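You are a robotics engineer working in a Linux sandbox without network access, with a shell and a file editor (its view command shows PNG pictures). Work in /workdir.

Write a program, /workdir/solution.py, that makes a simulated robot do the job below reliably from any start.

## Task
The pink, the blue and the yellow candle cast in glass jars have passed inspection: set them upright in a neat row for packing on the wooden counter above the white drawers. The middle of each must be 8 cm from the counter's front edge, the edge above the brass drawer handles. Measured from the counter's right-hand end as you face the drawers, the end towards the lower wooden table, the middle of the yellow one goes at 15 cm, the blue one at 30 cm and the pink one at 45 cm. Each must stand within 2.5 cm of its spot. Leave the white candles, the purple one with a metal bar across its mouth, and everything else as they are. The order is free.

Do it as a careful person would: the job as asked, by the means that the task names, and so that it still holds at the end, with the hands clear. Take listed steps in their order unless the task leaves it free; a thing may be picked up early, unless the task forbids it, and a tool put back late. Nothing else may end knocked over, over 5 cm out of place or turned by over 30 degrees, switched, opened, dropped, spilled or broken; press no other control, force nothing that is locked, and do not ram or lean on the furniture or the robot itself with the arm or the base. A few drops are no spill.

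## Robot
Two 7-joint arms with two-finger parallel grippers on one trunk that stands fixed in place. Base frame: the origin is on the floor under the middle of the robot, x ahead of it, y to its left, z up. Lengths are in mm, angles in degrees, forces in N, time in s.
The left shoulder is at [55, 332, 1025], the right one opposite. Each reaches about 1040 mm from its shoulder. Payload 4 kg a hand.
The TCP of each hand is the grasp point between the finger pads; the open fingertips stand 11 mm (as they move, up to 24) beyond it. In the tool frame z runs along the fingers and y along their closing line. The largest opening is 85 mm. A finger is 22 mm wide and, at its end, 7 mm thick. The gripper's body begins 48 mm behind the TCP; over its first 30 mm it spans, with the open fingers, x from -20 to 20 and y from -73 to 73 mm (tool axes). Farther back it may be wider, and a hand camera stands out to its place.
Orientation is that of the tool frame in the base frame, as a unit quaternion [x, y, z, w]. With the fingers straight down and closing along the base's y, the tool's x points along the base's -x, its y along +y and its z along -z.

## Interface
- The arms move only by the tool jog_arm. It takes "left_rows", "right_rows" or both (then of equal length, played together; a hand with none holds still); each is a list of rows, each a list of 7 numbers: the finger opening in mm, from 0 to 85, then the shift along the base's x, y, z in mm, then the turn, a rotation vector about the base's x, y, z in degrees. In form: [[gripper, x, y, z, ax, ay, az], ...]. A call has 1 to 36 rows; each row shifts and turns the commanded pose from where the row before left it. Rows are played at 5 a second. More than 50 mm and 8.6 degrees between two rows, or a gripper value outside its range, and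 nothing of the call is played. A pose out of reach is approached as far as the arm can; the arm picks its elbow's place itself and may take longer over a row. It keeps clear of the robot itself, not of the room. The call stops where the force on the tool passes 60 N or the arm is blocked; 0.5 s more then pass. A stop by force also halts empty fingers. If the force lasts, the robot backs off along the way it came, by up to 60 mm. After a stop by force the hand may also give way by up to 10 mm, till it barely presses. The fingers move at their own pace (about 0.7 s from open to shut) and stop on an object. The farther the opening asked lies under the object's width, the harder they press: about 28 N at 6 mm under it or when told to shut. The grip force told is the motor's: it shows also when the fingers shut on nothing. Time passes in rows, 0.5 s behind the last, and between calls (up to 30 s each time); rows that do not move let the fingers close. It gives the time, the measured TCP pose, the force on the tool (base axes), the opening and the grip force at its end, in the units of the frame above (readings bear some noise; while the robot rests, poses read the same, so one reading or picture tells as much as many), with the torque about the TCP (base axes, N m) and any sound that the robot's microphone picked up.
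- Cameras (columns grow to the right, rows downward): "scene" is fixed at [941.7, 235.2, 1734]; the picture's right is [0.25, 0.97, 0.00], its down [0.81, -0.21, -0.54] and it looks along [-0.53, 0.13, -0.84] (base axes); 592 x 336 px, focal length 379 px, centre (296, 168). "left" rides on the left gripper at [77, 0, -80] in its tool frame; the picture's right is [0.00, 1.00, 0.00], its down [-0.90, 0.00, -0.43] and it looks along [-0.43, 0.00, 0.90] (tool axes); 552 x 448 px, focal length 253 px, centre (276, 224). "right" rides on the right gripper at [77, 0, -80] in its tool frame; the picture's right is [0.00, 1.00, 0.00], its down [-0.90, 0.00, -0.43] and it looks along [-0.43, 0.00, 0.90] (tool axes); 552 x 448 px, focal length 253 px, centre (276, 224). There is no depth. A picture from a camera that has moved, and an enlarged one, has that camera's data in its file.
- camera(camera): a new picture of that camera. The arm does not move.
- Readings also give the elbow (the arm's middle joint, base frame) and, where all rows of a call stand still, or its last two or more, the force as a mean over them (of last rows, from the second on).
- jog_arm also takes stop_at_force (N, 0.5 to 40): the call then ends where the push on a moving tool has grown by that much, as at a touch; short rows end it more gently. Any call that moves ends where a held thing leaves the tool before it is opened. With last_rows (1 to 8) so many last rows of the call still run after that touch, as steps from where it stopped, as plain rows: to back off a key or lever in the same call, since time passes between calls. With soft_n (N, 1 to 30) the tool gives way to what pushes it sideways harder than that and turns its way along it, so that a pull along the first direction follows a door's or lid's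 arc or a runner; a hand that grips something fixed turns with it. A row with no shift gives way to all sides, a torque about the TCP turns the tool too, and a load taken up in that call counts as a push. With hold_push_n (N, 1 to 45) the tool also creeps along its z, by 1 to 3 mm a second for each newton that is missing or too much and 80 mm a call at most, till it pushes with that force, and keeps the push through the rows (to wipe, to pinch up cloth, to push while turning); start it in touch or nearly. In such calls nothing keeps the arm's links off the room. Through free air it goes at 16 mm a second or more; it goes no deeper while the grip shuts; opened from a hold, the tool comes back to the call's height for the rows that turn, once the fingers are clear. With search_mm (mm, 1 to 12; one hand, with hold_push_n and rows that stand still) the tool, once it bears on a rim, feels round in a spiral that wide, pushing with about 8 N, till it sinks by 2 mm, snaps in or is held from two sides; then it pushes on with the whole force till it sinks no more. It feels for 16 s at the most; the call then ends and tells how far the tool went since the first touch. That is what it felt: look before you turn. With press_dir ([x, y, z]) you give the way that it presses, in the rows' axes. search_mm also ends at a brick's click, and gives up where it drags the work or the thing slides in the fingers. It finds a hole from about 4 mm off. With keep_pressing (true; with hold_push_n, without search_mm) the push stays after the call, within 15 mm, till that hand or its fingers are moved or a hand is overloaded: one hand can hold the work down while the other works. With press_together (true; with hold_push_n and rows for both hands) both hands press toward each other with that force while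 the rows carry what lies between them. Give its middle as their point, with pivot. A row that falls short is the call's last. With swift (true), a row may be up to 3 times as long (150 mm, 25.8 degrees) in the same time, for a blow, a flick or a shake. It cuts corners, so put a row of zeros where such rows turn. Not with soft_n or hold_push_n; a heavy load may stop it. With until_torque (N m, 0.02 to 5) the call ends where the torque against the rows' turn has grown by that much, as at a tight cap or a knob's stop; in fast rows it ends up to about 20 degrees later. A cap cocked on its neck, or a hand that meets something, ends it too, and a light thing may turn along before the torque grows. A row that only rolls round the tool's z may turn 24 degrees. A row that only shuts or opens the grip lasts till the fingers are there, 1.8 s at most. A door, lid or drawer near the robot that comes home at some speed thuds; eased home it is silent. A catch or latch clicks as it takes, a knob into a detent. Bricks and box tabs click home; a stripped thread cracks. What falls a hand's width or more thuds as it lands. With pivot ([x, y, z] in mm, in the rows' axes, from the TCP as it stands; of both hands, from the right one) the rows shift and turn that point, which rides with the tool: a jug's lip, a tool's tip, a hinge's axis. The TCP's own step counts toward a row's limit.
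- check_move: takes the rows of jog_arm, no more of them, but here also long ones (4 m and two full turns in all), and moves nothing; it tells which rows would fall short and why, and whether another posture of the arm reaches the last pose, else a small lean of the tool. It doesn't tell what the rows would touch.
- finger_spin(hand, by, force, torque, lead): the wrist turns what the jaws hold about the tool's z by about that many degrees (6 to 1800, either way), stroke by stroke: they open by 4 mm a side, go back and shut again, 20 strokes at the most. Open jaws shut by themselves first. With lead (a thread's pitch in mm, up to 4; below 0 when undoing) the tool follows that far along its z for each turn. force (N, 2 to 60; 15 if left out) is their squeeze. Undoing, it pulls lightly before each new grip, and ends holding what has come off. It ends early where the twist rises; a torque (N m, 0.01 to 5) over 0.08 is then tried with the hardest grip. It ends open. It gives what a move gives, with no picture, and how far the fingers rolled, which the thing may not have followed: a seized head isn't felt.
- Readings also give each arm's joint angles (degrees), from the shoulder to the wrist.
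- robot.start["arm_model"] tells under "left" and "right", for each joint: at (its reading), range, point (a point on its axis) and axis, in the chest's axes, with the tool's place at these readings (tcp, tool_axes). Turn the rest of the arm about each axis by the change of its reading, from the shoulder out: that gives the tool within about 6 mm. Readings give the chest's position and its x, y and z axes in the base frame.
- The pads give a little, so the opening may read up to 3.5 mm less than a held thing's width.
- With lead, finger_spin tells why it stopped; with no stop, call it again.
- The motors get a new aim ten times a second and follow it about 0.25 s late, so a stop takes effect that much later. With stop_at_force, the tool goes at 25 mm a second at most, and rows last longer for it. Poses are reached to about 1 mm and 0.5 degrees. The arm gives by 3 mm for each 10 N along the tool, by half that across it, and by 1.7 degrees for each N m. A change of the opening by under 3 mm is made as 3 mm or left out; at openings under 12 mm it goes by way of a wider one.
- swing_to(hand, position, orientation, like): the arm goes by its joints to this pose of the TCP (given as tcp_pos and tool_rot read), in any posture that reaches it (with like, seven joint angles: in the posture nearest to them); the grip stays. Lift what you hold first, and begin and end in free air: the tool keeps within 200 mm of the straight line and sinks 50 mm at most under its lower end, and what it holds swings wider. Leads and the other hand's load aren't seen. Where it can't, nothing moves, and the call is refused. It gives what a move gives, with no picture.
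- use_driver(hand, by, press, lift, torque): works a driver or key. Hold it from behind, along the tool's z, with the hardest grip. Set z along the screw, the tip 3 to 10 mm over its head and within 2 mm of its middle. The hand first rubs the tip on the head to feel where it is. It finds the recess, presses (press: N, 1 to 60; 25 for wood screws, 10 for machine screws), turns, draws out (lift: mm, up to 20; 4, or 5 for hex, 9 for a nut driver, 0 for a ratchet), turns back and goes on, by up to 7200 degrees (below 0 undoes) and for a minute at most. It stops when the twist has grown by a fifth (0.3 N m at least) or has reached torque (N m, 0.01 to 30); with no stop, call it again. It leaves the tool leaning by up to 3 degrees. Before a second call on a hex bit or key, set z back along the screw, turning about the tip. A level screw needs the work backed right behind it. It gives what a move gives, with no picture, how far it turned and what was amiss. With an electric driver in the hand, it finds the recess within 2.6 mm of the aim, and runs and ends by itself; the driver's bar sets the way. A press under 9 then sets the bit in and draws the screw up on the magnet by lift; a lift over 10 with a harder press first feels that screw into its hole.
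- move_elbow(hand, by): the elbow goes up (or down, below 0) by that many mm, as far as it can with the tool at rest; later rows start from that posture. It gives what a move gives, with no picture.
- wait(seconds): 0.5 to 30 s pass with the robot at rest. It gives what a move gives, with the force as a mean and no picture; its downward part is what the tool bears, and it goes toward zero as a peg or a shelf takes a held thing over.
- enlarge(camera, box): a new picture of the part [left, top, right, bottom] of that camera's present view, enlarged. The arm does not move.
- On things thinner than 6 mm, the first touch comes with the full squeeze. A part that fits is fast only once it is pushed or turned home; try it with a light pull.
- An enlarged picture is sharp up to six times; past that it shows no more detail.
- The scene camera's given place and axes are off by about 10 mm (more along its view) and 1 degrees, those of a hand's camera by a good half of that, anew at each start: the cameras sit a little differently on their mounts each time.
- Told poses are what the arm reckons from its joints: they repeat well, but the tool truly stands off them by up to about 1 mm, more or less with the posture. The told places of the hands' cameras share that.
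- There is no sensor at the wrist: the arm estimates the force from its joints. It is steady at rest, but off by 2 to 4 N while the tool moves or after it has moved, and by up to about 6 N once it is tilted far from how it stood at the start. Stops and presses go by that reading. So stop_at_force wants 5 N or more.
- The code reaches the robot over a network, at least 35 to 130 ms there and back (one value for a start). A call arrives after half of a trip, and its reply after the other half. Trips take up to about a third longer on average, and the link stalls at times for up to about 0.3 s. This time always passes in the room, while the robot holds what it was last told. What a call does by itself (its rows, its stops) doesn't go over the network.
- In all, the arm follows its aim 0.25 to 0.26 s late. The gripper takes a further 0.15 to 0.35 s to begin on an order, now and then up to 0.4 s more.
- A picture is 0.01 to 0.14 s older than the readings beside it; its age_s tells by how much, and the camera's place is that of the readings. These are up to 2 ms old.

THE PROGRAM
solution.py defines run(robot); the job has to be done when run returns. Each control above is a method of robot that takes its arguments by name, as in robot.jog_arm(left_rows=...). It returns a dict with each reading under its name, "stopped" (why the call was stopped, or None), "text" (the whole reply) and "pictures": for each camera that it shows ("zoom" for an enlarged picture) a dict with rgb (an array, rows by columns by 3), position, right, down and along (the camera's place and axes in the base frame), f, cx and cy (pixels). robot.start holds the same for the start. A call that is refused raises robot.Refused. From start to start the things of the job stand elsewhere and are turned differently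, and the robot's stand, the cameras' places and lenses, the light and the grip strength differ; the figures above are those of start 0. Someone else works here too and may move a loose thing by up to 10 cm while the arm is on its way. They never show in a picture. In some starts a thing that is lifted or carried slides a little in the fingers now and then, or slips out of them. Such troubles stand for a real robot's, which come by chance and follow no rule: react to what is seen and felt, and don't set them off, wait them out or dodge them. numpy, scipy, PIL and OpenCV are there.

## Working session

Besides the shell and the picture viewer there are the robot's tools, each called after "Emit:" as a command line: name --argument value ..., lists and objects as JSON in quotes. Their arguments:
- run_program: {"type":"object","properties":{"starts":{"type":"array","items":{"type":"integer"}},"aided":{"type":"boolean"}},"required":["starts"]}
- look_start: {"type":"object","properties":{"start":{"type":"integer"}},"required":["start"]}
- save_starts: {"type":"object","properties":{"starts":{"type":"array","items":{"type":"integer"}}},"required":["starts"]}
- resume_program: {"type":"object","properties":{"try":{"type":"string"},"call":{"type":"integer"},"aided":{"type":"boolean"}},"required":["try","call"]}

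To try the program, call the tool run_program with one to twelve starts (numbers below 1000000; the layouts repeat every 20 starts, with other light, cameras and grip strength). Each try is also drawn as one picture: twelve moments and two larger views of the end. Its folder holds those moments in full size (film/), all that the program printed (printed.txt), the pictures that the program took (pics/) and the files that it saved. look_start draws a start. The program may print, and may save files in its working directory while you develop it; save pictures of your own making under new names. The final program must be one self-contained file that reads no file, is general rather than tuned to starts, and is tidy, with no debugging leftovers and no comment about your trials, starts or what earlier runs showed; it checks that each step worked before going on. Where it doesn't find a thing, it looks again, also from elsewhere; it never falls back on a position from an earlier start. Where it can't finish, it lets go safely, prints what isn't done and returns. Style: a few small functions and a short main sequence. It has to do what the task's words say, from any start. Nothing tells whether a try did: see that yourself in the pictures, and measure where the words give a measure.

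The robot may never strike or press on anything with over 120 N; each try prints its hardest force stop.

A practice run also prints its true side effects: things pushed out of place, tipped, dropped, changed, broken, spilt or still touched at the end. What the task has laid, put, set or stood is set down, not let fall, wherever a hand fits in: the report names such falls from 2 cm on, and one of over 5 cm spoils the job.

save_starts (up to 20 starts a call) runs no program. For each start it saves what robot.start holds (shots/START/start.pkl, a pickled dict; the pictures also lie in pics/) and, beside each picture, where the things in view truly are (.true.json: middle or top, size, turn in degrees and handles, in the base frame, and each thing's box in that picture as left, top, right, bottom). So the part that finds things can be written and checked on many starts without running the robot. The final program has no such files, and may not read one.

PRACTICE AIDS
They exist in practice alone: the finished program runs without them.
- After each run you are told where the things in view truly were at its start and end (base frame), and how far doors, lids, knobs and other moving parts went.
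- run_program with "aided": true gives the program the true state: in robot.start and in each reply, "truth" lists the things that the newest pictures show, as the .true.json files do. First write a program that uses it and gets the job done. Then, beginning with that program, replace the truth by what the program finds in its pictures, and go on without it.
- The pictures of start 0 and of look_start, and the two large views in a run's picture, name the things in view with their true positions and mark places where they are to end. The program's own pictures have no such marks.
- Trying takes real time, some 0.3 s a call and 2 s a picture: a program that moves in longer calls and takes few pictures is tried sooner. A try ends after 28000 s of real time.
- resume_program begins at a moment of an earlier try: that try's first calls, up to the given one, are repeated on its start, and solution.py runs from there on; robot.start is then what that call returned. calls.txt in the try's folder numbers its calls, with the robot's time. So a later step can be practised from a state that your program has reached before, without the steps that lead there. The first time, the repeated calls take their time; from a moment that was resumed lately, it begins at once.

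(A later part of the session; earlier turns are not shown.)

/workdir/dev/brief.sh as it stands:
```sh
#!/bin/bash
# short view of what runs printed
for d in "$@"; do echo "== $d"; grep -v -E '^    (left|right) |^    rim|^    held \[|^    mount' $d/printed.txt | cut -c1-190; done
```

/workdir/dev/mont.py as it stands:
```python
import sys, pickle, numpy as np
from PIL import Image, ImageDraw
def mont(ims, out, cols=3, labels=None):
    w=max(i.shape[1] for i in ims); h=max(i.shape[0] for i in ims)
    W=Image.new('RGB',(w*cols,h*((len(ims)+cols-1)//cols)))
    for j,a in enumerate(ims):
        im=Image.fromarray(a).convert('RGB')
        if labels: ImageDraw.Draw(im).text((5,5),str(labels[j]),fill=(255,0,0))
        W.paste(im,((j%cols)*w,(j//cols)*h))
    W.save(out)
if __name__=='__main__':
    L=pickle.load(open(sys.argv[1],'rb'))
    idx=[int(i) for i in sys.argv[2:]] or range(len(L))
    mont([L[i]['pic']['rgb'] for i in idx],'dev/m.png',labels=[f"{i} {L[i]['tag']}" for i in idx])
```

Emit:
run_program --starts '[0,2,8,35,36,3,4,5,6,7]'

```text
start 0: the program ran to its end; ended at 95 s after 69 calls; force stops 0; side effects: none; picture: runs/010_start0/film.png
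truly, at the start (base frame, mm): jar candle middle [670.0, 529.0, 939.0], turned -135.0 degrees; stock counter top [537.0, 495.0, 895.0], turned -135.0 degrees; jar candle middle [557.0, 614.0, 939.0], turned -135.0 degrees; jar candle middle [775.0, 368.0, 939.0], turned 98.0 degrees; pillar candle middle [508.0, 805.0, 954.0], turned -135.0 degrees
truly, at the end (base frame, mm): jar candle middle [619.0, 344.0, 939.0], turned -152.0 degrees; stock counter top [537.0, 495.0, 895.0], turned -135.0 degrees; jar candle middle [513.0, 450.0, 939.0], turned -150.0 degrees; jar candle middle [408.0, 556.0, 939.0], turned 128.0 degrees
truly, parts that move: top stock drawers stock drawer slides from 0 (shut) to 475 (open) mm: 0 at the start, 0 to 0 on the way, 0 at the end; second stock drawers stock drawer slides from 0 (shut) to 475 (open) mm: 0 at the start, 0 to 0 on the way, 0 at the end; table drawer slides from 0 (shut) to 320 (open) mm: 0 at the start, 0 to 0 on the way, 0 at the end
   left 59.1 [670.2 530.1 981.4] 77.7 24.9 [-2.6, 0.0, -3.9] [242.9, 442.1, 1386.8] 
    held [ 0.1 -0.2 16.3]
    left 62.6 [619. 345. 981.] 77.7 25.0 [-1.8, -0.5, -4.9] [202.0, 385.1, 1417.1] 
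    held [-0.4 -0.7 16.5]
    left 63.4 [619.4 344.4 980.6] 77.7 24.9 [-1.6, -0.4, -4.0] [203.1, 386.9, 1417.1] 
    left 66.0 [620.2 344.8 965.4] 77.7 24.5 [0.4, -0.6, -3.2] [212.1, 385.9, 1413.0] stopped in row 9 (left hand): the force on the tool changed by as much as was asked; the commanded pose now lies on the row's line, as far along as the tool got
    left 67.5 [620.2 344.8 965.3] 85.1 0.1 [0.3, -0.3, -0.5] [212.1, 385.9, 1413.0] 
    left 69.7 [ 619.8  344.5 1082.6] 85.1 0.1 [-2.2, -2.0, -1.3] [164.0, 379.9, 1430.1] 
    left 71.6 [ 436.6  382.  1191.7] 85.1 0.1 [-0.7, -2.2, -0.1] [14.0, 306.2, 1442.1] 
    jars {'yellow': [82.0, 149.0], 'blue': [229.0, 385.0], 'pink': [82.0, 448.0]}
moving the blue candle with the left hand
    [ 29. -30. 180.] [ 15. -30. 180.] 16 [[229.0, 385.0], [160.0, 346.0], [160.0, 338.0], [80.0, 300.0]]
    left 74.0 [ 558.6  616.1 1083. ] 85.1 0.1 [-1.6, 0.3, -0.5] [148.0, 414.0, 1427.9] 
    rim [557.9 615.8 980.3]
    left 75.4 [ 557.8  614.9 1006.2] 85.1 0.0 [-0.4, -2.0, -0.5] [168.1, 424.9, 1420.0] 
    rim [557.  614.9 981.4]
    left 78.3 [556.9 615.2 963. ] 85.1 0.1 [-1.1, 0.4, 1.6] [186.9, 435.2, 1412.1] 
    held [ 0.3 -0.8 18.3]
    left 80.7 [557.1 615.1 963.4] 79.2 27.6 [-0.6, -0.7, 1.4] [186.9, 435.2, 1412.1] 
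    left 81.9 [556.6 616.1 978.5] 79.2 28.3 [-0.6, -0.5, -6.3] [178.9, 431.9, 1414.9] 
    held [-0.2 -0.3 18.1]
    left 84.9 [513.7 451.6 979.2] 79.2 27.8 [-2.7, 0.5, -4.9] [118.1, 371.1, 1440.0] 
    held [-0.3 -0.4 17.5]
    left 85.8 [513.8 450.5 978.7] 79.2 28.1 [-1.4, 1.4, -3.4] [118.9, 371.1, 1439.0] 
    left 88.4 [513.4 450.9 963.6] 79.2 27.7 [-0.6, 0.8, -1.0] [129.1, 374.1, 1438.1] stopped in row 9 (left hand): the force on the tool changed by as much as was asked; the commanded pose now lies on the row's line, as far along as the tool got
    left 90.0 [513.5 451.  963.6] 85.1 0.0 [-0.7, -0.4, 0.3] [129.1, 374.1, 1438.1] 
    left 92.1 [ 513.3  451.  1083.7] 85.1 0.1 [-0.9, -1.2, -2.5] [71.1, 344.0, 1445.0] 
    left 93.5 [ 436.3  382.1 1191.3] 85.1 0.1 [-0.5, -0.3, -1.2] [14.8, 309.9, 1442.9] 
    jars {'yellow': [80.0, 149.0], 'blue': [80.0, 299.0], 'pink': [82.0, 448.0]}
    left 95.5 [ 228.1  448.1 1180.4] 85.1 0.0 [0.3, -0.1, -2.1] [-19.9, 259.9, 1431.9] 
all three candles stand on their spots

start 2: the program ran to its end; ended at 94 s after 69 calls; force stops 0; side effects: none; picture: runs/010_start2/film.png
truly, at the start (base frame, mm): jar candle middle [452.0, -593.0, 939.0], turned 135.0 degrees; stock counter top [424.0, -467.0, 895.0], turned 135.0 degrees; jar candle middle [537.0, -480.0, 939.0], turned 135.0 degrees; jar candle middle [319.0, -691.0, 939.0], turned -45.0 degrees; candle tin lid middle [523.0, -735.0, 943.0], turned 135.0 degrees; candle tin middle [523.0, -735.0, 920.0], turned 135.0 degrees
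truly, at the end (base frame, mm): jar candle middle [276.0, -540.0, 939.0], turned 124.0 degrees; stock counter top [424.0, -467.0, 895.0], turned 135.0 degrees; jar candle middle [382.0, -434.0, 939.0], turned 135.0 degrees; jar candle middle [487.0, -328.0, 939.0], turned 9.0 degrees
truly, parts that move: top stock drawers stock drawer slides from 0 (shut) to 475 (open) mm: 0 at the start, 0 to 0 on the way, 0 at the end; second stock drawers stock drawer slides from 0 (shut) to 475 (open) mm: 0 at the start, 0 to 0 on the way, 0 at the end
7.8, -252.9, 1437.9] 
    held [-0.6 -0.2 17.9]
    right 60.4 [ 275.8 -540.5  981.6] 79.2 21.5 [3.3, 0.2, -4.2] [37.8, -254.0, 1438.2] 
    right 62.9 [ 275.9 -540.6  966.1] 79.2 21.0 [0.7, 0.6, -1.2] [40.0, -266.9, 1440.1] stopped in row 9 (right hand): the force on the tool changed by as much as was asked; the commanded pose now lies on the row's line, as far along as the tool got
    right 64.5 [ 275.8 -540.7  966.1] 85.1 0.1 [1.2, -0.4, 0.0] [40.1, -268.0, 1441.0] 
    right 67.3 [ 276.5 -540.1 1082.1] 85.1 0.1 [0.3, -1.2, 0.2] [28.1, -208.9, 1427.1] 
    right 68.9 [ 277.  -387.9 1192. ] 85.1 0.0 [2.5, -0.1, 0.2] [-44.0, -139.9, 1386.0] 
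    jars {'yellow': [76.0, 153.0], 'blue': [218.0, 377.0], 'pink': [77.0, 450.0]}
moving the blue candle with the right hand
    [-17. -25. 180.] [-18. -25. 180.] 16 [[218.0, 377.0], [145.0, 342.0], [145.0, 335.0], [80.0, 300.0]]
    right 72.2 [ 533.1 -476.8 1083.8] 85.1 0.2 [2.2, -1.1, -0.4] [101.8, -416.1, 1434.9] 
    rim [ 536.4 -478.7  981.6]
    right 73.5 [ 537.1 -477.8 1008.2] 85.1 0.0 [2.9, -0.6, -1.4] [129.1, -435.9, 1426.1] 
    rim [ 536.6 -479.8  982.5]
    right 74.6 [ 536.8 -480.7 1008.2] 85.1 0.1 [3.5, -0.4, -0.4] [129.0, -438.1, 1426.0] 
    rim [ 536.8 -479.7  982.6]
    right 77.2 [ 536.3 -479.6  964.4] 85.1 0.0 [0.2, -0.6, 0.3] [149.8, -446.2, 1419.1] 
    held [ 1.2 -0.9 18.9]
    right 78.9 [ 536.1 -480.1  964.9] 77.5 18.5 [-0.1, -2.1, 0.8] [150.0, -445.1, 1420.0] 
    right 80.1 [ 535.9 -480.1  980.9] 77.5 19.6 [2.9, -2.1, -5.6] [141.1, -441.0, 1421.9] 
    held [ 1.2  0.4 18.4]
    right 83.4 [ 381.5 -434.1  981. ] 77.5 19.1 [3.0, -1.3, -4.5] [32.9, -261.9, 1439.0] 
    held [ 1.2  0.4 19.3]
    right 84.2 [ 380.8 -433.6  981.1] 77.5 18.6 [2.7, -1.2, -4.7] [32.0, -263.0, 1439.1] 
    right 86.6 [ 380.4 -434.9  965. ] 77.5 18.6 [1.5, -1.1, -3.2] [38.9, -282.1, 1442.0] stopped in row 9 (right hand): the force on the tool changed by as much as was asked; the commanded pose now lies on the row's line, as far along as the tool got
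    right 88.2 [ 380.8 -434.2  965.1] 85.1 0.1 [1.3, -1.3, -1.9] [38.9, -282.1, 1442.0] 
    right 90.5 [ 380.6 -434.1 1082.7] 85.1 0.2 [2.2, -0.5, -1.3] [11.9, -206.0, 1424.0] 
    right 91.8 [ 277.9 -387.9 1191.7] 85.1 0.0 [2.2, -1.3, 1.0] [-40.0, -135.9, 1384.1] 
    jars {'yellow': [76.0, 153.0], 'blue': [77.0, 302.0], 'pink': [77.0, 450.0]}
    right 93.7 [ 227.7 -447.1 1180.2] 85.1 0.1 [1.1, -1.8, 0.9] [29.9, -212.8, 1427.8] 
all three candles stand on their spots

start 8: the program ran to its end; ended at 22 s after 19 calls; force stops 0; side effects: none; picture: runs/010_start8/film.png
truly, at the start (base frame, mm): jar candle middle [665.0, 523.0, 939.0], turned -135.0 degrees; stock counter top [537.0, 495.0, 895.0], turned -135.0 degrees; jar candle middle [552.0, 608.0, 939.0], turned -135.0 degrees; jar candle middle [728.0, 418.0, 939.0], turned 87.0 degrees; pillar candle middle [502.0, 799.0, 954.0], turned -135.0 degrees
truly, at the end (base frame, mm): jar candle middle [665.0, 523.0, 939.0], turned -135.0 degrees; stock counter top [537.0, 495.0, 895.0], turned -135.0 degrees; jar candle middle [552.0, 608.0, 939.0], turned -135.0 degrees; jar candle middle [728.0, 418.0, 939.0], turned 87.0 degrees; cotton cloth middle [948.0, 110.0, 753.0], its own corners [[939.0, 269.0, 755.0], [792.0, 109.0, 753.0], [954.0, -41.0, 753.0], [1101.0, 120.0, 753.0]], 100% lying open; candle tin lid middle [806.0, 594.0, 943.0], turned -135.0 degrees
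truly, parts that move: top stock drawers stock drawer slides from 0 (shut) to 475 (open) mm: 0 at the start, 0 to 0 on the way, 0 at the end
    right 4.1 [ 235.5  -83.7 1180.2] 85.2 0.0 [0.0, 1.7, -1.1] [60.1, -340.8, 1445.0] 
    right 6.0 [ 235.6  -83.3 1180.1] 85.2 0.0 [-0.1, 0.7, -0.7] [60.0, -340.0, 1445.0] 
    left 9.0 [ 229.8  451.1 1180.5] 85.2 0.0 [0.1, 1.4, 0.0] [-41.9, 302.9, 1432.0] 
    left 10.8 [ 230.1  451.6 1179.4] 85.2 0.0 [0.8, -1.3, 0.5] [-48.1, 320.0, 1431.2] 
    left 12.8 [ 438.4  618.6 1121.8] 85.2 0.1 [-0.9, -0.5, -0.9] [109.1, 347.9, 1442.0] 
    mount [ -0.5  13.5 -15.6 -10.6]
    left 14.2 [ 469.9  546.  1122.4] 85.2 0.0 [1.1, 0.8, -1.1] [94.0, 340.1, 1443.9] 
    mount [  3.1   4.5 -21.1  -0.1]
    left 15.4 [ 530.9  529.2 1121.7] 85.2 0.1 [-0.5, -1.1, 0.1] [141.9, 345.0, 1437.0] 
    mount [  3.2   4.3 -21.2  -0.1]
    rough [371. 460. 895.] 44.852963274755744
    left 16.5 [ 535.8  455.4 1132.7] 85.2 0.0 [-0.5, 0.7, 0.1] [122.0, 336.2, 1441.0] 
    left 18.1 [ 628.   371.1 1130.8] 85.2 0.1 [-0.9, 0.8, -0.7] [203.0, 327.1, 1421.3] 
    left 19.8 [ 718.1  285.  1132.2] 85.2 0.0 [-0.5, -0.8, -0.5] [290.0, 303.1, 1375.8] 
    left 21.6 [ 840.8  191.8 1124.1] 85.2 0.1 [-0.8, 1.3, 0.7] [345.9, 272.9, 1327.9] 
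giving up: the counter's right-hand end was not found
not done: yellow, blue, pink

start 35: the program ran to its end; ended at 92 s after 69 calls; force stops 0; side effects: none; picture: runs/010_start35/film.png
truly, at the start (base frame, mm): jar candle middle [710.0, -8.0, 939.0], turned -180.0 degrees; stock counter top [630.0, 20.0, 895.0], turned -180.0 degrees; jar candle middle [690.0, 132.0, 939.0], turned -180.0 degrees; jar candle middle [620.0, -249.0, 939.0], turned -178.0 degrees; pillar candle middle [790.0, 302.0, 954.0], turned -180.0 degrees
truly, at the end (base frame, mm): jar candle middle [575.0, -141.0, 939.0], turned 174.0 degrees; stock counter top [630.0, 20.0, 895.0], turned -180.0 degrees; jar candle middle [577.0, 9.0, 939.0], turned -163.0 degrees; jar candle middle [578.0, 159.0, 939.0], turned -144.0 degrees
truly, parts that move: top stock drawers stock drawer slides from 0 (shut) to 475 (open) mm: 0 at the start, 0 to 0 on the way, 0 at the end; table drawer slides from 0 (shut) to 320 (open) mm: 0 at the start, 0 to 0 on the way, 0 at the end; second stock drawers stock drawer slides from 0 (shut) to 475 (open) mm: 0 at the start, 0 to 0 on the way, 0 at the end
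8 [-0.4, -0.6, -3.5] [358.0, -296.9, 1319.9] 
    held [-0.9  0.4 16.9]
    right 59.9 [ 575.6 -139.8  980.9] 77.5 23.9 [-0.6, 1.3, -5.8] [225.1, -369.0, 1410.1] 
    held [-0.7  0.1 17. ]
    right 60.8 [ 577.  -139.8  981.1] 77.5 23.7 [-0.1, 0.3, -5.2] [226.1, -368.1, 1410.1] 
    right 63.0 [ 576.1 -140.3  967.2] 77.5 23.7 [-0.4, 0.2, -1.9] [231.1, -363.9, 1408.1] stopped in row 8 (right hand): the force on the tool changed by as much as was asked; the commanded pose now lies on the row's line, as far along as the tool got
    right 64.5 [ 576.2 -140.4  967.2] 85.3 0.0 [0.3, 0.4, 0.6] [231.1, -363.9, 1408.1] 
    right 66.7 [ 576.8 -140.6 1083.6] 85.3 0.0 [0.3, -0.5, -0.9] [185.0, -374.1, 1424.0] 
    right 68.3 [ 472.5  -33.4 1191.4] 85.3 0.1 [-1.1, -0.8, -0.2] [186.0, -344.1, 1426.1] 
    jars {'yellow': [77.0, 152.0], 'blue': [191.0, 424.0], 'pink': [80.0, 450.0]}
moving the blue candle with the right hand
    [ 17. -30. 180.] [ 34. -30. 180.] 16 [[191.0, 424.0], [175.0, 368.0], [175.0, 356.0], [80.0, 300.0]]
    right 70.8 [ 688.1  134.7 1083.7] 85.3 0.0 [1.0, 1.1, 0.5] [346.0, -141.9, 1269.9] 
    rim [689.5 133.3 982.1]
    right 72.1 [ 689.9  131.6 1007.5] 85.3 0.1 [0.0, -0.3, 0.6] [356.0, -168.9, 1275.9] 
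    rim [689.9 132.9 983.3]
    right 74.9 [690.1 133.  964.3] 85.3 0.0 [0.3, -0.8, 0.3] [363.9, -168.0, 1266.1] 
    held [ 0.1  0.1 19.4]
    right 76.6 [690.6 132.6 964.9] 79.2 26.6 [0.9, -2.4, 1.4] [364.0, -168.0, 1267.1] 
    right 77.8 [690.1 133.  980.7] 79.2 27.0 [0.4, 0.4, -4.1] [361.0, -167.0, 1270.1] 
    held [-0.2  0.6 18.5]
    right 81.0 [576.3   9.3 981.3] 79.2 26.7 [0.7, -0.3, -4.2] [296.2, -321.9, 1372.9] 
    held [-0.3  1.4 18.2]
    right 81.8 [577.2   9.3 980.4] 79.2 26.6 [-0.2, 1.0, -4.1] [297.1, -322.9, 1373.1] 
    right 84.2 [577.6   9.  965.3] 79.2 26.8 [-0.3, 0.0, -1.7] [301.0, -318.9, 1370.1] stopped in row 8 (right hand): the force on the tool changed by as much as was asked; the commanded pose now lies on the row's line, as far along as the tool got
    right 85.8 [577.6   9.  965.4] 85.3 0.1 [-0.1, -0.1, 0.5] [301.0, -318.9, 1370.1] 
    right 88.0 [ 577.7    8.9 1083. ] 85.3 0.0 [0.4, -1.1, 0.0] [272.0, -335.1, 1387.8] 
    right 89.5 [ 472.3  -33.7 1191.4] 85.3 0.1 [0.4, 0.5, 0.4] [193.1, -350.9, 1424.1] 
    jars {'yellow': [77.0, 150.0], 'blue': [79.0, 301.0], 'pink': [79.0, 449.0]}
    right 92.0 [ 306.4 -269.7 1180.9] 85.3 0.0 [0.0, -1.1, -0.2] [-3.9, -278.0, 1437.9] 
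all three candles stand on their spots

start 36: the program ran to its end; ended at 97 s after 69 calls; force stops 0; side effects: none; picture: runs/010_start36/film.png
truly, at the start (base frame, mm): jar candle middle [757.0, 0.0, 939.0], turned 180.0 degrees; stock counter top [630.0, 70.0, 895.0], turned 180.0 degrees; jar candle middle [737.0, 140.0, 939.0], turned 180.0 degrees; jar candle middle [576.0, -193.0, 939.0], turned -113.0 degrees
truly, at the end (base frame, mm): jar candle middle [578.0, -93.0, 939.0], turned 179.0 degrees; stock counter top [630.0, 70.0, 895.0], turned 180.0 degrees; jar candle middle [579.0, 57.0, 939.0], turned -178.0 degrees; jar candle middle [579.0, 208.0, 939.0], turned -82.0 degrees
truly, parts that move: top stock drawers stock drawer slides from 0 (shut) to 475 (open) mm: 0 at the start, 0 to 0 on the way, 0 at the end; table drawer slides from 0 (shut) to 320 (open) mm: 0 at the start, 0 to 0 on the way, 0 at the end; second stock drawers stock drawer slides from 0 (shut) to 475 (open) mm: 0 at the start, 0 to 0 on the way, 0 at the end
 34.7 [-0.5, 0.3, -5.9] [373.9, -260.0, 1296.1] 
    held [ 0.4  0.6 17.5]
    right 63.0 [578.6 -93.1 981.6] 77.3 34.7 [0.5, -0.8, -5.7] [230.9, -333.1, 1409.1] 
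    held [ 0.1  0.5 17.1]
    right 64.0 [578.8 -93.1 981.2] 77.3 34.3 [0.6, -1.0, -5.9] [230.9, -333.1, 1409.1] 
    right 66.7 [578.8 -93.2 965.7] 77.3 35.1 [0.3, 0.1, -4.2] [237.9, -327.9, 1406.1] stopped in row 9 (right hand): the force on the tool changed by as much as was asked; the commanded pose now lies on the row's line, as far along as the tool got
    right 68.3 [578.8 -93.3 965.7] 85.1 0.0 [-0.1, 0.1, -2.1] [237.8, -330.0, 1405.9] 
    right 70.5 [ 578.3  -93.4 1083.3] 85.1 0.0 [-1.1, 0.4, -3.4] [194.0, -345.0, 1423.0] 
    right 72.1 [ 477.7   10.6 1191.3] 85.1 0.1 [2.0, -0.5, -0.6] [199.0, -308.1, 1422.0] 
    jars {'yellow': [81.0, 149.0], 'blue': [236.0, 382.0], 'pink': [79.0, 448.0]}
moving the blue candle with the right hand
    [ 35. -35. 180.] [ 37. -35. 180.] 16 [[236.0, 382.0], [160.0, 345.0], [160.0, 337.0], [80.0, 300.0]]
    right 74.7 [ 734.9  139.5 1084.9] 85.1 0.0 [-1.5, 0.4, -1.4] [368.0, -169.0, 1263.0] 
    rim [738.  139.  980.8]
    right 76.2 [ 738.2  138.5 1005.9] 85.1 0.0 [0.5, -1.2, -1.5] [377.8, -192.9, 1264.2] 
    rim [737.8 139.7 982.2]
    right 79.0 [738.9 139.9 963.5] 85.1 0.1 [-0.1, -0.3, -1.5] [384.1, -194.1, 1255.9] 
    held [-1.2  0.2 18.9]
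    right 80.8 [738.5 140.1 964.8] 79.1 39.8 [-0.6, 0.6, -0.5] [384.1, -194.1, 1255.9] 
    right 82.0 [738.7 140.1 980.2] 79.1 39.5 [-0.2, 1.1, -6.1] [381.0, -193.0, 1259.2] 
    held [-0.7 -0.1 17.8]
    right 85.4 [579.1  56.8 980.7] 79.1 39.9 [0.0, -0.3, -5.8] [275.1, -275.2, 1383.0] 
    held [-0.9 -0.4 18.1]
    right 86.5 [580.1  57.8 979.6] 79.1 39.6 [1.1, -1.5, -5.9] [275.1, -273.1, 1382.0] 
    right 89.2 [580.1  57.8 964.7] 79.1 40.4 [0.5, -1.0, -4.4] [278.9, -267.0, 1378.8] stopped in row 9 (right hand): the force on the tool changed by as much as was asked; the commanded pose now lies on the row's line, as far along as the tool got
    right 90.6 [580.1  57.8 964.8] 85.1 0.1 [0.3, -0.9, -2.3] [278.9, -267.0, 1378.8] 
    right 92.8 [ 579.6   58.  1083.7] 85.1 0.1 [-0.9, 0.3, -1.1] [249.8, -292.9, 1398.9] 
    right 94.2 [ 477.9   10.3 1191.4] 85.1 0.1 [0.4, -0.3, -1.9] [198.9, -308.0, 1422.0] 
    jars {'yellow': [80.0, 149.0], 'blue': [80.0, 299.0], 'pink': [79.0, 448.0]}
    right 97.1 [ 306.9 -269.2 1179.8] 85.1 0.0 [1.8, 0.0, -0.7] [-0.0, -317.0, 1441.2] 
all three candles stand on their spots

start 3: the program ran to its end; ended at 98 s after 71 calls; force stops 0; side effects: none; picture: runs/010_start3/film.png
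truly, at the start (base frame, mm): jar candle middle [843.0, 0.0, 939.0], turned -180.0 degrees; stock counter top [730.0, 70.0, 895.0], turned -180.0 degrees; jar candle middle [823.0, 140.0, 939.0], turned -180.0 degrees; jar candle middle [810.0, -149.0, 939.0], turned 114.0 degrees
truly, at the end (base frame, mm): jar candle middle [678.0, -88.0, 939.0], turned 179.0 degrees; stock counter top [730.0, 70.0, 895.0], turned -180.0 degrees; jar candle middle [679.0, 61.0, 939.0], turned -179.0 degrees; jar candle middle [680.0, 212.0, 939.0], turned 142.0 degrees
truly, parts that move: top stock drawers stock drawer slides from 0 (shut) to 475 (open) mm: 0 at the start, 0 to 0 on the way, 0 at the end; second stock drawers stock drawer slides from 0 (shut) to 475 (open) mm: 0 at the start, 0 to 0 on the way, 0 at the end
61.7 [843.4   2.1 980.9] 77.9 19.5 [3.9, -1.5, -2.3] [348.0, -69.2, 1186.0] 
    held [-0.8 -0.6 18.2]
    right 65.0 [676.7 -88.6 981.5] 77.9 19.5 [3.8, 0.6, -2.5] [212.1, -41.1, 1290.9] 
    held [-0.3 -0.4 18.1]
    right 66.2 [677.9 -87.6 981.1] 77.9 20.1 [2.2, -1.1, -1.7] [211.0, -39.9, 1290.1] 
    right 68.7 [678.5 -88.2 965.3] 77.9 19.3 [4.2, -0.4, -0.5] [216.0, -37.1, 1283.0] stopped in row 8 (right hand): the force on the tool changed by as much as was asked; the commanded pose now lies on the row's line, as far along as the tool got
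    right 70.1 [678.5 -88.2 965.4] 85.1 0.1 [3.8, -0.9, 2.2] [216.0, -37.1, 1283.0] 
    right 72.4 [ 678.3  -88.1 1083.4] 85.1 0.0 [2.1, -1.0, 0.8] [195.1, -60.9, 1319.0] 
    right 74.0 [ 573.7   18.9 1190.9] 85.1 0.0 [2.1, -2.4, 1.1] [200.0, -81.0, 1334.1] 
    jars {'yellow': [79.0, 153.0], 'blue': [224.0, 381.0], 'pink': [81.0, 453.0]}
moving the blue candle with the right hand
    [ 32. -50. 180.] [ 33. -50. 180.] 16 [[224.0, 381.0], [145.0, 345.0], [145.0, 337.0], [80.0, 300.0]]
    right 76.5 [ 823.5  142.9 1083.5] 85.1 0.1 [5.4, -2.6, 3.1] [328.1, -58.9, 1205.0] 
    rim [822.7 141.4 982.2]
    right 77.8 [ 822.9  140.7 1008.6] 85.1 0.0 [3.9, -1.0, 1.7] [311.1, -31.1, 1184.0] 
    rim [822.8 140.5 982.9]
    right 80.7 [822.9 140.9 963.4] 85.1 0.1 [2.8, -2.1, 3.1] [308.9, -20.9, 1167.1] 
    held [-0.2 -0.8 20. ]
    right 82.3 [823.  140.5 964.1] 78.9 21.1 [3.3, -2.6, 3.8] [309.1, -22.1, 1166.9] 
    right 83.5 [823.  141.1 979.7] 78.9 20.6 [3.7, -1.4, -3.0] [308.9, -25.1, 1173.0] 
    held [-0.3 -0.3 19.2]
    right 86.6 [677.7  62.2 979.7] 78.9 21.0 [5.8, -0.8, -2.7] [182.9, -14.0, 1275.1] 
    held [-0.5 -0.4 19.6]
    right 87.5 [679.2  61.  979.4] 78.9 21.0 [4.3, -1.7, -1.8] [184.0, -14.1, 1274.1] 
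    right 90.3 [679.5  61.  964.2] 78.9 20.8 [3.4, -1.4, 0.4] [189.2, -10.0, 1265.8] stopped in row 8 (right hand): the force on the tool changed by as much as was asked; the commanded pose now lies on the row's line, as far along as the tool got
    right 91.7 [679.5  60.9 964.3] 85.1 0.1 [3.7, -1.7, 1.3] [189.2, -10.0, 1265.8] 
    right 93.8 [ 679.1   61.6 1083.1] 85.1 0.1 [4.5, -2.8, 1.7] [168.1, -36.0, 1306.0] 
    right 95.4 [ 574.4   18.7 1191.6] 85.1 0.0 [1.4, -0.7, 1.0] [194.9, -107.0, 1355.8] 
    jars {'yellow': [80.0, 152.0], 'blue': [80.0, 300.0], 'pink': [81.0, 453.0]}
    right 98.2 [ 305.2 -269.  1179.5] 85.1 0.1 [-0.1, 0.6, -0.3] [2.9, -213.0, 1424.8] 
all three candles stand on their spots

start 4: the program ran to its end; ended at 96 s after 69 calls; force stops 0; side effects: none; picture: runs/010_start4/film.png
truly, at the start (base frame, mm): jar candle middle [862.0, -50.0, 939.0], turned -180.0 degrees; stock counter top [730.0, 20.0, 895.0], turned -180.0 degrees; jar candle middle [842.0, 90.0, 939.0], turned -180.0 degrees; jar candle middle [694.0, -244.0, 939.0], turned -16.0 degrees
truly, at the end (base frame, mm): jar candle middle [680.0, -143.0, 939.0], turned 172.0 degrees; stock counter top [730.0, 20.0, 895.0], turned -180.0 degrees; jar candle middle [680.0, 8.0, 939.0], turned -179.0 degrees; jar candle middle [680.0, 158.0, 939.0], turned 13.0 degrees
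truly, parts that move: top stock drawers stock drawer slides from 0 (shut) to 475 (open) mm: 0 at the start, 0 to 0 on the way, 0 at the end; table drawer slides from 0 (shut) to 320 (open) mm: 0 at the start, 0 to 0 on the way, 0 at the end; second stock drawers stock drawer slides from 0 (shut) to 475 (open) mm: 0 at the start, 0 to 0 on the way, 0 at the end
0.7, 0.1, -3.3] [400.0, -260.9, 1262.8] 
    held [-0.3  0.1 18.2]
    right 62.7 [ 682.7 -142.2  981. ] 77.9 24.7 [-1.6, 1.1, -3.9] [258.0, -312.9, 1395.0] 
    held [-0.2  0.6 16.5]
    right 63.6 [ 681.6 -143.1  980.2] 77.9 24.7 [-1.0, 1.8, -5.3] [258.0, -315.1, 1396.0] 
    right 65.7 [ 682.  -143.1  968.2] 77.2 23.0 [-1.1, 0.7, -2.6] [262.9, -311.0, 1392.8] stopped in row 8 (right hand): the force on the tool changed by as much as was asked; the commanded pose now lies on the row's line, as far along as the tool got
    right 67.3 [ 682.  -143.1  968.2] 85.1 0.0 [-1.2, 0.7, -0.4] [262.9, -311.0, 1392.8] 
    right 69.4 [ 681.1 -143.8 1083.6] 85.1 0.1 [-1.1, 1.6, 0.0] [221.0, -334.9, 1414.1] 
    right 71.0 [ 575.7  -33.4 1190.3] 85.1 0.0 [-0.1, 1.4, -0.9] [238.8, -284.1, 1403.2] 
    jars {'yellow': [80.0, 149.0], 'blue': [240.0, 380.0], 'pink': [80.0, 447.0]}
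moving the blue candle with the right hand
    [ 29. -50. 180.] [ 29. -50. 180.] 16 [[240.0, 380.0], [160.0, 344.0], [160.0, 336.0], [80.0, 300.0]]
    right 73.7 [ 841.1   88.4 1083.2] 85.1 0.0 [-1.1, 0.9, 0.2] [378.0, -208.1, 1272.0] 
    rim [843.3  88.7 981.4]
    right 75.2 [ 842.9   88.1 1007.4] 85.1 0.0 [-0.9, 1.2, -0.5] [387.0, -211.2, 1260.9] 
    rim [842.6  89.3 982.1]
    right 77.8 [842.9  89.4 965.1] 85.1 0.0 [-0.6, 1.0, -0.6] [391.0, -203.2, 1251.0] 
    held [-0.2 -0.1 17.2]
    right 79.5 [843.8  89.  965.1] 77.9 25.0 [-0.4, 0.7, -0.4] [392.1, -203.0, 1250.9] 
    right 80.8 [843.2  89.3 980.1] 77.9 25.3 [-0.8, -0.3, -4.4] [389.0, -205.0, 1254.9] 
    held [-0.6 -0.1 17.6]
    right 84.0 [681.7   7.  981. ] 77.9 25.1 [-1.2, 1.2, -3.6] [264.0, -229.9, 1379.1] 
    held [-0.9  0.9 17. ]
    right 84.9 [680.7   6.5 980.4] 77.9 24.9 [-0.7, 2.2, -4.8] [263.9, -232.0, 1378.9] 
    right 87.5 [681.7   7.8 965.3] 77.9 25.0 [-0.1, 1.5, -2.9] [269.0, -221.0, 1373.1] stopped in row 9 (right hand): the force on the tool changed by as much as was asked; the commanded pose now lies on the row's line, as far along as the tool got
    right 89.1 [681.7   7.8 965.3] 85.1 0.1 [-0.7, 1.8, -0.2] [269.0, -221.0, 1373.1] 
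    right 91.2 [ 681.3    6.9 1083. ] 85.1 0.1 [-0.5, 0.5, -0.7] [240.0, -281.0, 1402.1] 
    right 93.0 [ 575.   -33.9 1192. ] 85.1 0.1 [0.7, 1.4, 0.9] [227.1, -271.9, 1406.9] 
    jars {'yellow': [80.0, 149.0], 'blue': [80.0, 299.0], 'pink': [80.0, 447.0]}
    right 95.8 [ 308.8 -267.  1179.8] 85.1 0.0 [-0.2, 1.9, 0.1] [6.9, -341.2, 1442.0] 
all three candles stand on their spots

start 5: the program ran to its end; ended at 106 s after 77 calls; force stops 0; side effects: none; picture: runs/010_start5/film.png
truly, at the start (base frame, mm): jar candle middle [760.0, -101.0, 939.0], turned -180.0 degrees; stock counter top [680.0, 20.0, 895.0], turned -180.0 degrees; jar candle middle [740.0, 39.0, 939.0], turned -180.0 degrees; jar candle middle [638.0, -235.0, 939.0], turned -90.0 degrees
truly, at the end (base frame, mm): jar candle middle [627.0, -140.0, 939.0], turned -180.0 degrees; stock counter top [680.0, 20.0, 895.0], turned -180.0 degrees; jar candle middle [627.0, 10.0, 939.0], turned -177.0 degrees; jar candle middle [628.0, 161.0, 939.0], turned -65.0 degrees
truly, parts that move: top stock drawers stock drawer slides from 0 (shut) to 475 (open) mm: 0 at the start, 0 to 0 on the way, 0 at the end; second stock drawers stock drawer slides from 0 (shut) to 475 (open) mm: 0 at the start, 0 to 0 on the way, 0 at the end
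 [ 759.8 -100.2  980.7] 78.8 35.2 [1.5, 1.3, -4.0] [308.1, -69.0, 1243.1] 
    held [ 0.3  0.3 16.8]
    right 73.0 [ 626.  -138.   981.1] 78.8 36.1 [1.4, 1.6, -2.9] [201.0, -58.0, 1313.0] 
    held [ 0.3  0.  16.9]
    right 73.9 [ 626.3 -138.2  980.7] 78.8 36.2 [1.6, 1.8, -3.2] [201.0, -58.0, 1313.0] 
    right 76.5 [ 626.2 -138.3  965.3] 78.8 35.1 [-0.1, 1.0, -1.6] [206.0, -55.0, 1307.9] stopped in row 9 (right hand): the force on the tool changed by as much as was asked; the commanded pose now lies on the row's line, as far along as the tool got
    right 78.2 [ 626.2 -138.3  965.3] 85.3 0.0 [0.3, 0.5, 0.5] [206.0, -55.0, 1307.9] 
    right 80.4 [ 626.8 -138.9 1083.5] 85.3 0.1 [0.4, 1.0, 1.2] [185.1, -80.9, 1339.9] 
    right 82.2 [ 520.9  -30.8 1191.5] 85.3 0.2 [1.1, 1.2, 2.7] [129.0, -94.1, 1366.8] 
    jars {'yellow': [78.0, 151.0], 'blue': [190.0, 328.0], 'pink': [79.0, 449.0]}
moving the blue candle with the right hand
    [ 29. -30. 180.] [ 31. -30. 180.] 16 [[190.0, 328.0], [130.0, 315.0], [130.0, 312.0], [80.0, 300.0]]
    right 84.5 [ 736.1   39.8 1082.8] 85.3 0.0 [0.4, 1.0, 2.2] [303.9, -76.0, 1255.2] 
    rim [738.9  40.7 981.4]
    right 86.0 [ 738.9   41.3 1008.3] 85.3 0.1 [0.6, 0.6, 1.6] [292.0, -47.0, 1232.9] 
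    rim [739.   40.4 981.3]
    right 89.0 [738.7  40.  961.7] 85.3 0.1 [0.8, 2.0, 2.3] [289.0, -33.0, 1217.1] 
    held [ 0.6  0.7 20.3]
    right 90.8 [738.4  40.1 963.2] 78.0 33.8 [-0.8, 2.8, 0.7] [289.1, -34.0, 1217.9] 
    right 92.0 [739.4  39.6 978.2] 78.0 33.5 [0.1, 1.8, -4.1] [289.9, -37.9, 1222.1] 
    held [ 1.   0.9 18.8]
    right 94.8 [626.   11.8 979. ] 78.0 33.4 [1.2, 1.1, -3.1] [182.8, -19.0, 1279.9] 
    held [ 1.   0.7 18.8]
    right 95.8 [625.2  10.9 978.1] 78.0 34.0 [2.0, 1.0, -3.6] [185.9, -20.0, 1281.0] 
    right 98.3 [625.4  10.9 963.1] 78.0 33.1 [0.0, 2.0, -2.1] [188.0, -17.0, 1275.9] stopped in row 8 (right hand): the force on the tool changed by as much as was asked; the commanded pose now lies on the row's line, as far along as the tool got
    right 99.9 [625.4  11.  963.1] 85.3 0.0 [0.7, 1.9, 0.0] [188.0, -17.0, 1275.9] 
    right 102.1 [ 624.8    9.9 1083.4] 85.3 0.0 [-0.3, 2.0, 0.2] [182.9, -47.0, 1311.9] 
    right 103.5 [ 522.2  -30.4 1191.9] 85.3 0.1 [-0.4, 2.1, 0.1] [131.0, -92.0, 1365.1] 
    jars {'yellow': [78.0, 151.0], 'blue': [77.0, 299.0], 'pink': [79.0, 449.0]}
    right 106.2 [ 304.8 -267.  1179.6] 85.3 0.0 [0.4, 0.1, 2.1] [33.0, -137.9, 1398.0] 
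all three candles stand on their spots

start 6: the program ran to its end; ended at 102 s after 69 calls; force stops 0; side effects: none; picture: runs/010_start6/film.png
truly, at the start (base frame, mm): jar candle middle [838.0, 0.0, 939.0], turned -180.0 degrees; stock counter top [730.0, 70.0, 895.0], turned -180.0 degrees; jar candle middle [818.0, 140.0, 939.0], turned -180.0 degrees; jar candle middle [717.0, -193.0, 939.0], turned 85.0 degrees
truly, at the end (base frame, mm): jar candle middle [681.0, -94.0, 939.0], turned 178.0 degrees; stock counter top [730.0, 70.0, 895.0], turned -180.0 degrees; jar candle middle [681.0, 56.0, 939.0], turned 179.0 degrees; jar candle middle [680.0, 206.0, 939.0], turned 114.0 degrees
truly, parts that move: top stock drawers stock drawer slides from 0 (shut) to 475 (open) mm: 0 at the start, 0 to 0 on the way, 0 at the end; table drawer slides from 0 (shut) to 320 (open) mm: 0 at the start, 0 to 0 on the way, 0 at the end; second stock drawers stock drawer slides from 0 (shut) to 475 (open) mm: 0 at the start, 0 to 0 on the way, 0 at the end
839.5  -2.4 981.3] 77.9 35.4 [0.4, -1.3, -5.2] [342.9, -79.0, 1209.9] 
    held [ 1.   0.  17.1]
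    right 67.2 [679.7 -94.  981.1] 77.9 35.7 [-0.2, 0.6, -5.4] [212.0, -76.9, 1325.0] 
    held [ 0.9 -0.5 16.5]
    right 68.2 [679.9 -94.3 980.6] 77.9 36.0 [-0.4, 0.6, -5.5] [213.0, -76.9, 1325.0] 
    right 70.7 [680.3 -95.  965.5] 77.9 35.6 [0.0, 1.6, -2.8] [217.9, -75.1, 1320.0] stopped in row 8 (right hand): the force on the tool changed by as much as was asked; the commanded pose now lies on the row's line, as far along as the tool got
    right 72.4 [680.3 -95.  965.4] 85.3 0.0 [0.0, 1.5, -0.8] [217.9, -75.1, 1320.0] 
    right 74.6 [ 679.4  -94.8 1083.3] 85.3 0.1 [-0.5, 1.8, -2.5] [190.1, -91.0, 1345.8] 
    right 76.2 [ 576.8   12.  1192.4] 85.3 0.0 [0.3, 0.5, -1.5] [197.8, -95.9, 1346.2] 
    jars {'yellow': [81.0, 149.0], 'blue': [216.0, 383.0], 'pink': [80.0, 449.0]}
moving the blue candle with the right hand
    [ 32. -50. 180.] [ 32. -50. 180.] 16 [[216.0, 383.0], [145.0, 346.0], [145.0, 337.0], [80.0, 300.0]]
    right 79.0 [ 817.6  137.5 1081.4] 85.3 0.0 [-0.3, 0.7, -1.8] [319.1, -62.9, 1222.9] 
    rim [819.8 139.  982.1]
    right 80.6 [ 820.   139.6 1009.2] 85.3 0.2 [0.4, 1.0, -0.7] [306.9, -39.9, 1203.0] 
    rim [819.4 139.  982.6]
    right 83.5 [818.7 138.9 963.6] 85.3 0.0 [0.3, 1.9, -1.8] [307.0, -31.9, 1190.1] 
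    held [ 0.5  0.2 19.2]
    right 85.5 [818.8 138.4 964.1] 78.8 39.2 [-0.1, 1.7, -2.6] [307.9, -33.0, 1191.1] 
    right 86.7 [818.6 138.6 979.9] 78.8 39.4 [0.8, 0.4, -7.4] [307.0, -35.0, 1196.1] 
    held [ 1.2 -0.2 18.8]
    right 90.1 [681.8  55.1 979.8] 78.8 39.8 [1.0, 1.3, -5.6] [196.1, -52.0, 1310.0] 
    held [ 0.9  0.3 18.5]
    right 91.1 [679.6  55.2 979.5] 78.8 39.4 [0.5, 0.9, -5.6] [193.1, -51.1, 1310.9] 
    right 93.7 [680.3  55.1 964.3] 78.8 39.7 [-0.2, -0.5, -3.5] [197.9, -45.8, 1303.0] stopped in row 8 (right hand): the force on the tool changed by as much as was asked; the commanded pose now lies on the row's line, as far along as the tool got
    right 95.3 [680.3  55.1 964.2] 85.3 0.0 [-0.2, -0.1, -2.0] [199.1, -45.9, 1303.1] 
    right 97.6 [ 679.4   55.4 1083. ] 85.3 0.0 [-0.7, -0.6, -1.5] [169.0, -70.1, 1336.9] 
    right 99.2 [ 577.3   12.4 1191.2] 85.3 0.0 [0.5, 0.9, -2.2] [193.0, -126.1, 1369.0] 
    jars {'yellow': [81.0, 149.0], 'blue': [80.0, 299.0], 'pink': [80.0, 449.0]}
    right 102.2 [ 306.3 -268.9 1180.3] 85.3 0.1 [0.8, 0.0, 0.1] [41.0, -431.1, 1432.8] 
all three candles stand on their spots

start 7: the program ran to its end; ended at 100 s after 69 calls; force stops 0; side effects: none; picture: runs/010_start7/film.png
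truly, at the start (base frame, mm): jar candle middle [810.0, -77.0, 939.0], turned 180.0 degrees; stock counter top [730.0, 20.0, 895.0], turned 180.0 degrees; jar candle middle [790.0, 63.0, 939.0], turned 180.0 degrees; jar candle middle [777.0, -202.0, 939.0], turned -102.0 degrees
truly, at the end (base frame, mm): jar candle middle [677.0, -139.0, 939.0], turned 178.0 degrees; stock counter top [730.0, 20.0, 895.0], turned 180.0 degrees; jar candle middle [677.0, 11.0, 939.0], turned -178.0 degrees; jar candle middle [677.0, 160.0, 939.0], turned -75.0 degrees
truly, parts that move: top stock drawers stock drawer slides from 0 (shut) to 475 (open) mm: 0 at the start, 0 to 0 on the way, 0 at the end; second stock drawers stock drawer slides from 0 (shut) to 475 (open) mm: 0 at the start, 0 to 0 on the way, 0 at the end; table drawer slides from 0 (shut) to 320 (open) mm: 0 at the start, 0 to 0 on the way, 0 at the end
3.8 [1.6, 0.7, -3.2] [416.0, -321.1, 1248.8] 
    held [-0.4  0.3 17.4]
    right 67.2 [ 677.5 -142.1  981.6] 78.7 24.3 [-0.4, -1.4, -3.3] [322.0, -405.0, 1346.1] 
    held [-0.  -0.1 16.5]
    right 68.1 [ 678.  -141.   980.4] 78.7 23.8 [-0.6, -1.9, -2.4] [322.0, -402.1, 1346.0] 
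    right 70.8 [ 678. -141.  966.] 78.7 24.0 [0.3, -1.4, -0.2] [325.9, -399.9, 1343.1] stopped in row 9 (right hand): the force on the tool changed by as much as was asked; the commanded pose now lies on the row's line, as far along as the tool got
    right 72.2 [ 677.9 -141.   966. ] 85.1 0.1 [0.7, -1.3, 2.3] [325.9, -399.9, 1343.1] 
    right 74.5 [ 677.  -140.7 1083. ] 85.1 0.1 [0.3, -2.5, -0.2] [299.0, -400.0, 1364.0] 
    right 76.1 [ 571.9  -32.4 1191.5] 85.1 0.1 [-0.2, -1.1, 1.9] [292.0, -329.1, 1375.9] 
    jars {'yellow': [77.0, 152.0], 'blue': [190.0, 353.0], 'pink': [77.0, 449.0]}
moving the blue candle with the right hand
    [ 29. -40. 180.] [ 29. -40. 180.] 16 [[190.0, 353.0], [130.0, 329.0], [130.0, 324.0], [80.0, 300.0]]
    right 78.6 [ 788.    61.9 1082.1] 85.1 0.1 [1.3, -2.1, 0.5] [393.9, -249.9, 1267.0] 
    rim [789.6  61.7 981.2]
    right 79.9 [ 790.1   60.3 1008.5] 85.1 0.0 [-1.0, -0.9, 2.4] [407.9, -273.1, 1253.9] 
    rim [789.9  61.8 981.9]
    right 82.9 [789.5  63.3 962.8] 85.1 0.0 [1.2, -2.9, 2.9] [415.1, -269.9, 1242.1] 
    held [ 0.7 -2.1 19.1]
    right 84.8 [789.7  62.6 964. ] 77.6 21.4 [0.7, -4.0, 4.3] [415.1, -270.2, 1243.1] 
    right 86.2 [789.3  63.9 978.4] 77.6 22.2 [0.4, -0.8, -3.4] [412.1, -269.0, 1247.0] 
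    held [ 0.2  0.1 18.5]
    right 88.9 [678.5   8.2 978.9] 77.6 21.6 [0.4, -0.8, -2.7] [342.0, -328.0, 1337.1] 
    held [ 0.1  0.4 18.2]
    right 89.8 [677.3   8.  978.4] 77.6 21.8 [0.8, 0.5, -2.1] [342.1, -330.0, 1336.9] 
    right 92.1 [677.5   8.6 964.7] 77.6 22.1 [-1.2, -0.3, 2.5] [345.0, -325.0, 1335.0] stopped in row 8 (right hand): the force on the tool changed by as much as was asked; the commanded pose now lies on the row's line, as far along as the tool got
    right 93.5 [677.5   8.5 964.7] 85.1 0.0 [-0.1, 0.0, 4.2] [345.0, -325.0, 1335.0] 
    right 95.6 [ 677.2    8.5 1083.4] 85.1 0.0 [0.2, -1.9, 1.0] [321.2, -342.0, 1355.0] 
    right 97.0 [ 572.4  -32.6 1191.7] 85.1 0.1 [0.7, -2.3, 1.0] [287.9, -329.9, 1378.9] 
    jars {'yellow': [77.0, 152.0], 'blue': [77.0, 301.0], 'pink': [77.0, 449.0]}
    right 99.7 [ 306.  -267.2 1179.5] 85.1 0.0 [1.0, -0.1, 1.3] [-3.0, -256.1, 1433.8] 
all three candles stand on their spots
```

```bash
cd /workdir && ls runs/010_start8/pics | grep png | tr '\n' ' '; python3 -c "
import sys,glob; sys.path.insert(0,'dev')
from mont import *
import numpy as np
from PIL import Image
fs=sorted(glob.glob('runs/010_start8/pics/0*_left.png'))[2:]
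mont([np.array(Image.open(f).convert('RGB')) for f in fs],'dev/m.png',3,[f[-12:] for f in fs])
"; dev/brief.sh runs/010_start5 runs/010_start35 runs/010_start36 runs/010_start3
```

```text
000_left.png 000_right.png 000_scene.png 001_scene.png 009_left.png 011_left.png 013_left.png 015_left.png 018_left.png 020_left.png 022_left.png == runs/010_start5
    rough [ 534. -234.  895.] -0.917750194323304
    counter [ 546.7 -288.5  895. ] 0.08224980567669604
    jars {'yellow': [209.0, 190.0], 'blue': [190.0, 328.0], 'pink': [89.0, 56.0]}
moving the pink candle with the right hand
    [ 10. -30. 180.] [ 41. -30. 180.] 16 [[89.0, 56.0], [70.0, 233.0], [70.0, 371.0], [80.0, 450.0]]
a candle is no longer where it was; looking again
    jars {'yellow': [209.0, 190.0], 'blue': [190.0, 328.0], 'pink': [56.0, 140.0]}
moving the pink candle with the right hand
    [ 19. -30. 180.] [ 41. -30. 180.] 16 [[56.0, 140.0], [70.0, 280.0], [70.0, 388.0], [80.0, 450.0]]
    jars {'yellow': [209.0, 190.0], 'blue': [190.0, 328.0], 'pink': [79.0, 449.0]}
moving the yellow candle with the right hand
    [ 19. -30. 180.] [ 19. -30. 180.] 16 [[209.0, 190.0], [145.0, 172.0], [145.0, 168.0], [80.0, 150.0]]
    jars {'yellow': [78.0, 151.0], 'blue': [190.0, 328.0], 'pink': [79.0, 449.0]}
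moving the blue candle with the right hand
    [ 29. -30. 180.] [ 31. -30. 180.] 16 [[190.0, 328.0], [130.0, 315.0], [130.0, 312.0], [80.0, 300.0]]
    jars {'yellow': [78.0, 151.0], 'blue': [77.0, 299.0], 'pink': [79.0, 449.0]}
all three candles stand on their spots
== runs/010_start35
    rough [ 495. -248.  895.] 0.6601149659630448
    counter [ 494.8 -289.3  895. ] -0.33988503403695525
    jars {'yellow': [211.0, 284.0], 'blue': [190.0, 422.0], 'pink': [122.0, 44.0]}
moving the pink candle with the right hand
    [  9. -30. 180.] [ 44. -30. 180.] 16 [[122.0, 44.0], [70.0, 227.0], [70.0, 450.0], [80.0, 450.0]]
    jars {'yellow': [211.0, 284.0], 'blue': [190.0, 422.0], 'pink': [79.0, 449.0]}
moving the yellow candle with the right hand
    [ 27. -30. 180.] [ 21. -30. 180.] 16 [[211.0, 284.0], [145.0, 224.0], [145.0, 210.0], [80.0, 150.0]]
    jars {'yellow': [77.0, 152.0], 'blue': [191.0, 424.0], 'pink': [80.0, 450.0]}
moving the blue candle with the right hand
    [ 17. -30. 180.] [ 34. -30. 180.] 16 [[191.0, 424.0], [175.0, 368.0], [175.0, 356.0], [80.0, 300.0]]
    jars {'yellow': [77.0, 150.0], 'blue': [79.0, 301.0], 'pink': [79.0, 449.0]}
all three candles stand on their spots
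== runs/010_start36
    rough [ 493. -185.  895.] -1.2508008147654186
    counter [ 498.  -242.3  895. ] -0.2508008147654186
    jars {'yellow': [258.0, 242.0], 'blue': [236.0, 382.0], 'pink': [79.0, 49.0]}
moving the pink candle with the right hand
    [ 15. -30. 180.] [ 46. -30. 180.] 16 [[79.0, 49.0], [85.0, 229.0], [85.0, 269.0], [80.0, 450.0]]
    jars {'yellow': [258.0, 242.0], 'blue': [236.0, 382.0], 'pink': [80.0, 448.0]}
moving the yellow candle with the right hand
    [ 26. -30. 180.] [ 25. -30. 180.] 16 [[258.0, 242.0], [175.0, 201.0], [175.0, 191.0], [80.0, 150.0]]
    jars {'yellow': [81.0, 149.0], 'blue': [236.0, 382.0], 'pink': [79.0, 448.0]}
moving the blue candle with the right hand
    [ 35. -35. 180.] [ 37. -35. 180.] 16 [[236.0, 382.0], [160.0, 345.0], [160.0, 337.0], [80.0, 300.0]]
    jars {'yellow': [80.0, 149.0], 'blue': [80.0, 299.0], 'pink': [79.0, 448.0]}
all three candles stand on their spots
== runs/010_start3
    rough [ 575. -163.  895.] 0.28870256928333116
    counter [ 596.1 -237.8  895. ] -0.46129743071666884
    jars {'yellow': [245.0, 240.0], 'blue': [224.0, 380.0], 'pink': [211.0, 94.0]}
moving the pink candle with the right hand
    [ 14. -40. 180.] [ 41. -40. 180.] 16 [[211.0, 94.0], [85.0, 254.0], [85.0, 290.0], [80.0, 450.0]]
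    jars {'yellow': [245.0, 240.0], 'blue': [224.0, 381.0], 'pink': [81.0, 453.0]}
moving the yellow candle with the right hand
    [ 23. -40. 180.] [ 22. -40. 180.] 16 [[245.0, 240.0], [160.0, 200.0], [160.0, 191.0], [80.0, 150.0]]
    jars {'yellow': [79.0, 153.0], 'blue': [224.0, 381.0], 'pink': [81.0, 453.0]}
moving the blue candle with the right hand
    [ 32. -50. 180.] [ 33. -50. 180.] 16 [[224.0, 381.0], [145.0, 345.0], [145.0, 337.0], [80.0, 300.0]]
    jars {'yellow': [80.0, 152.0], 'blue': [80.0, 300.0], 'pink': [81.0, 453.0]}
all three candles stand on their spots
```

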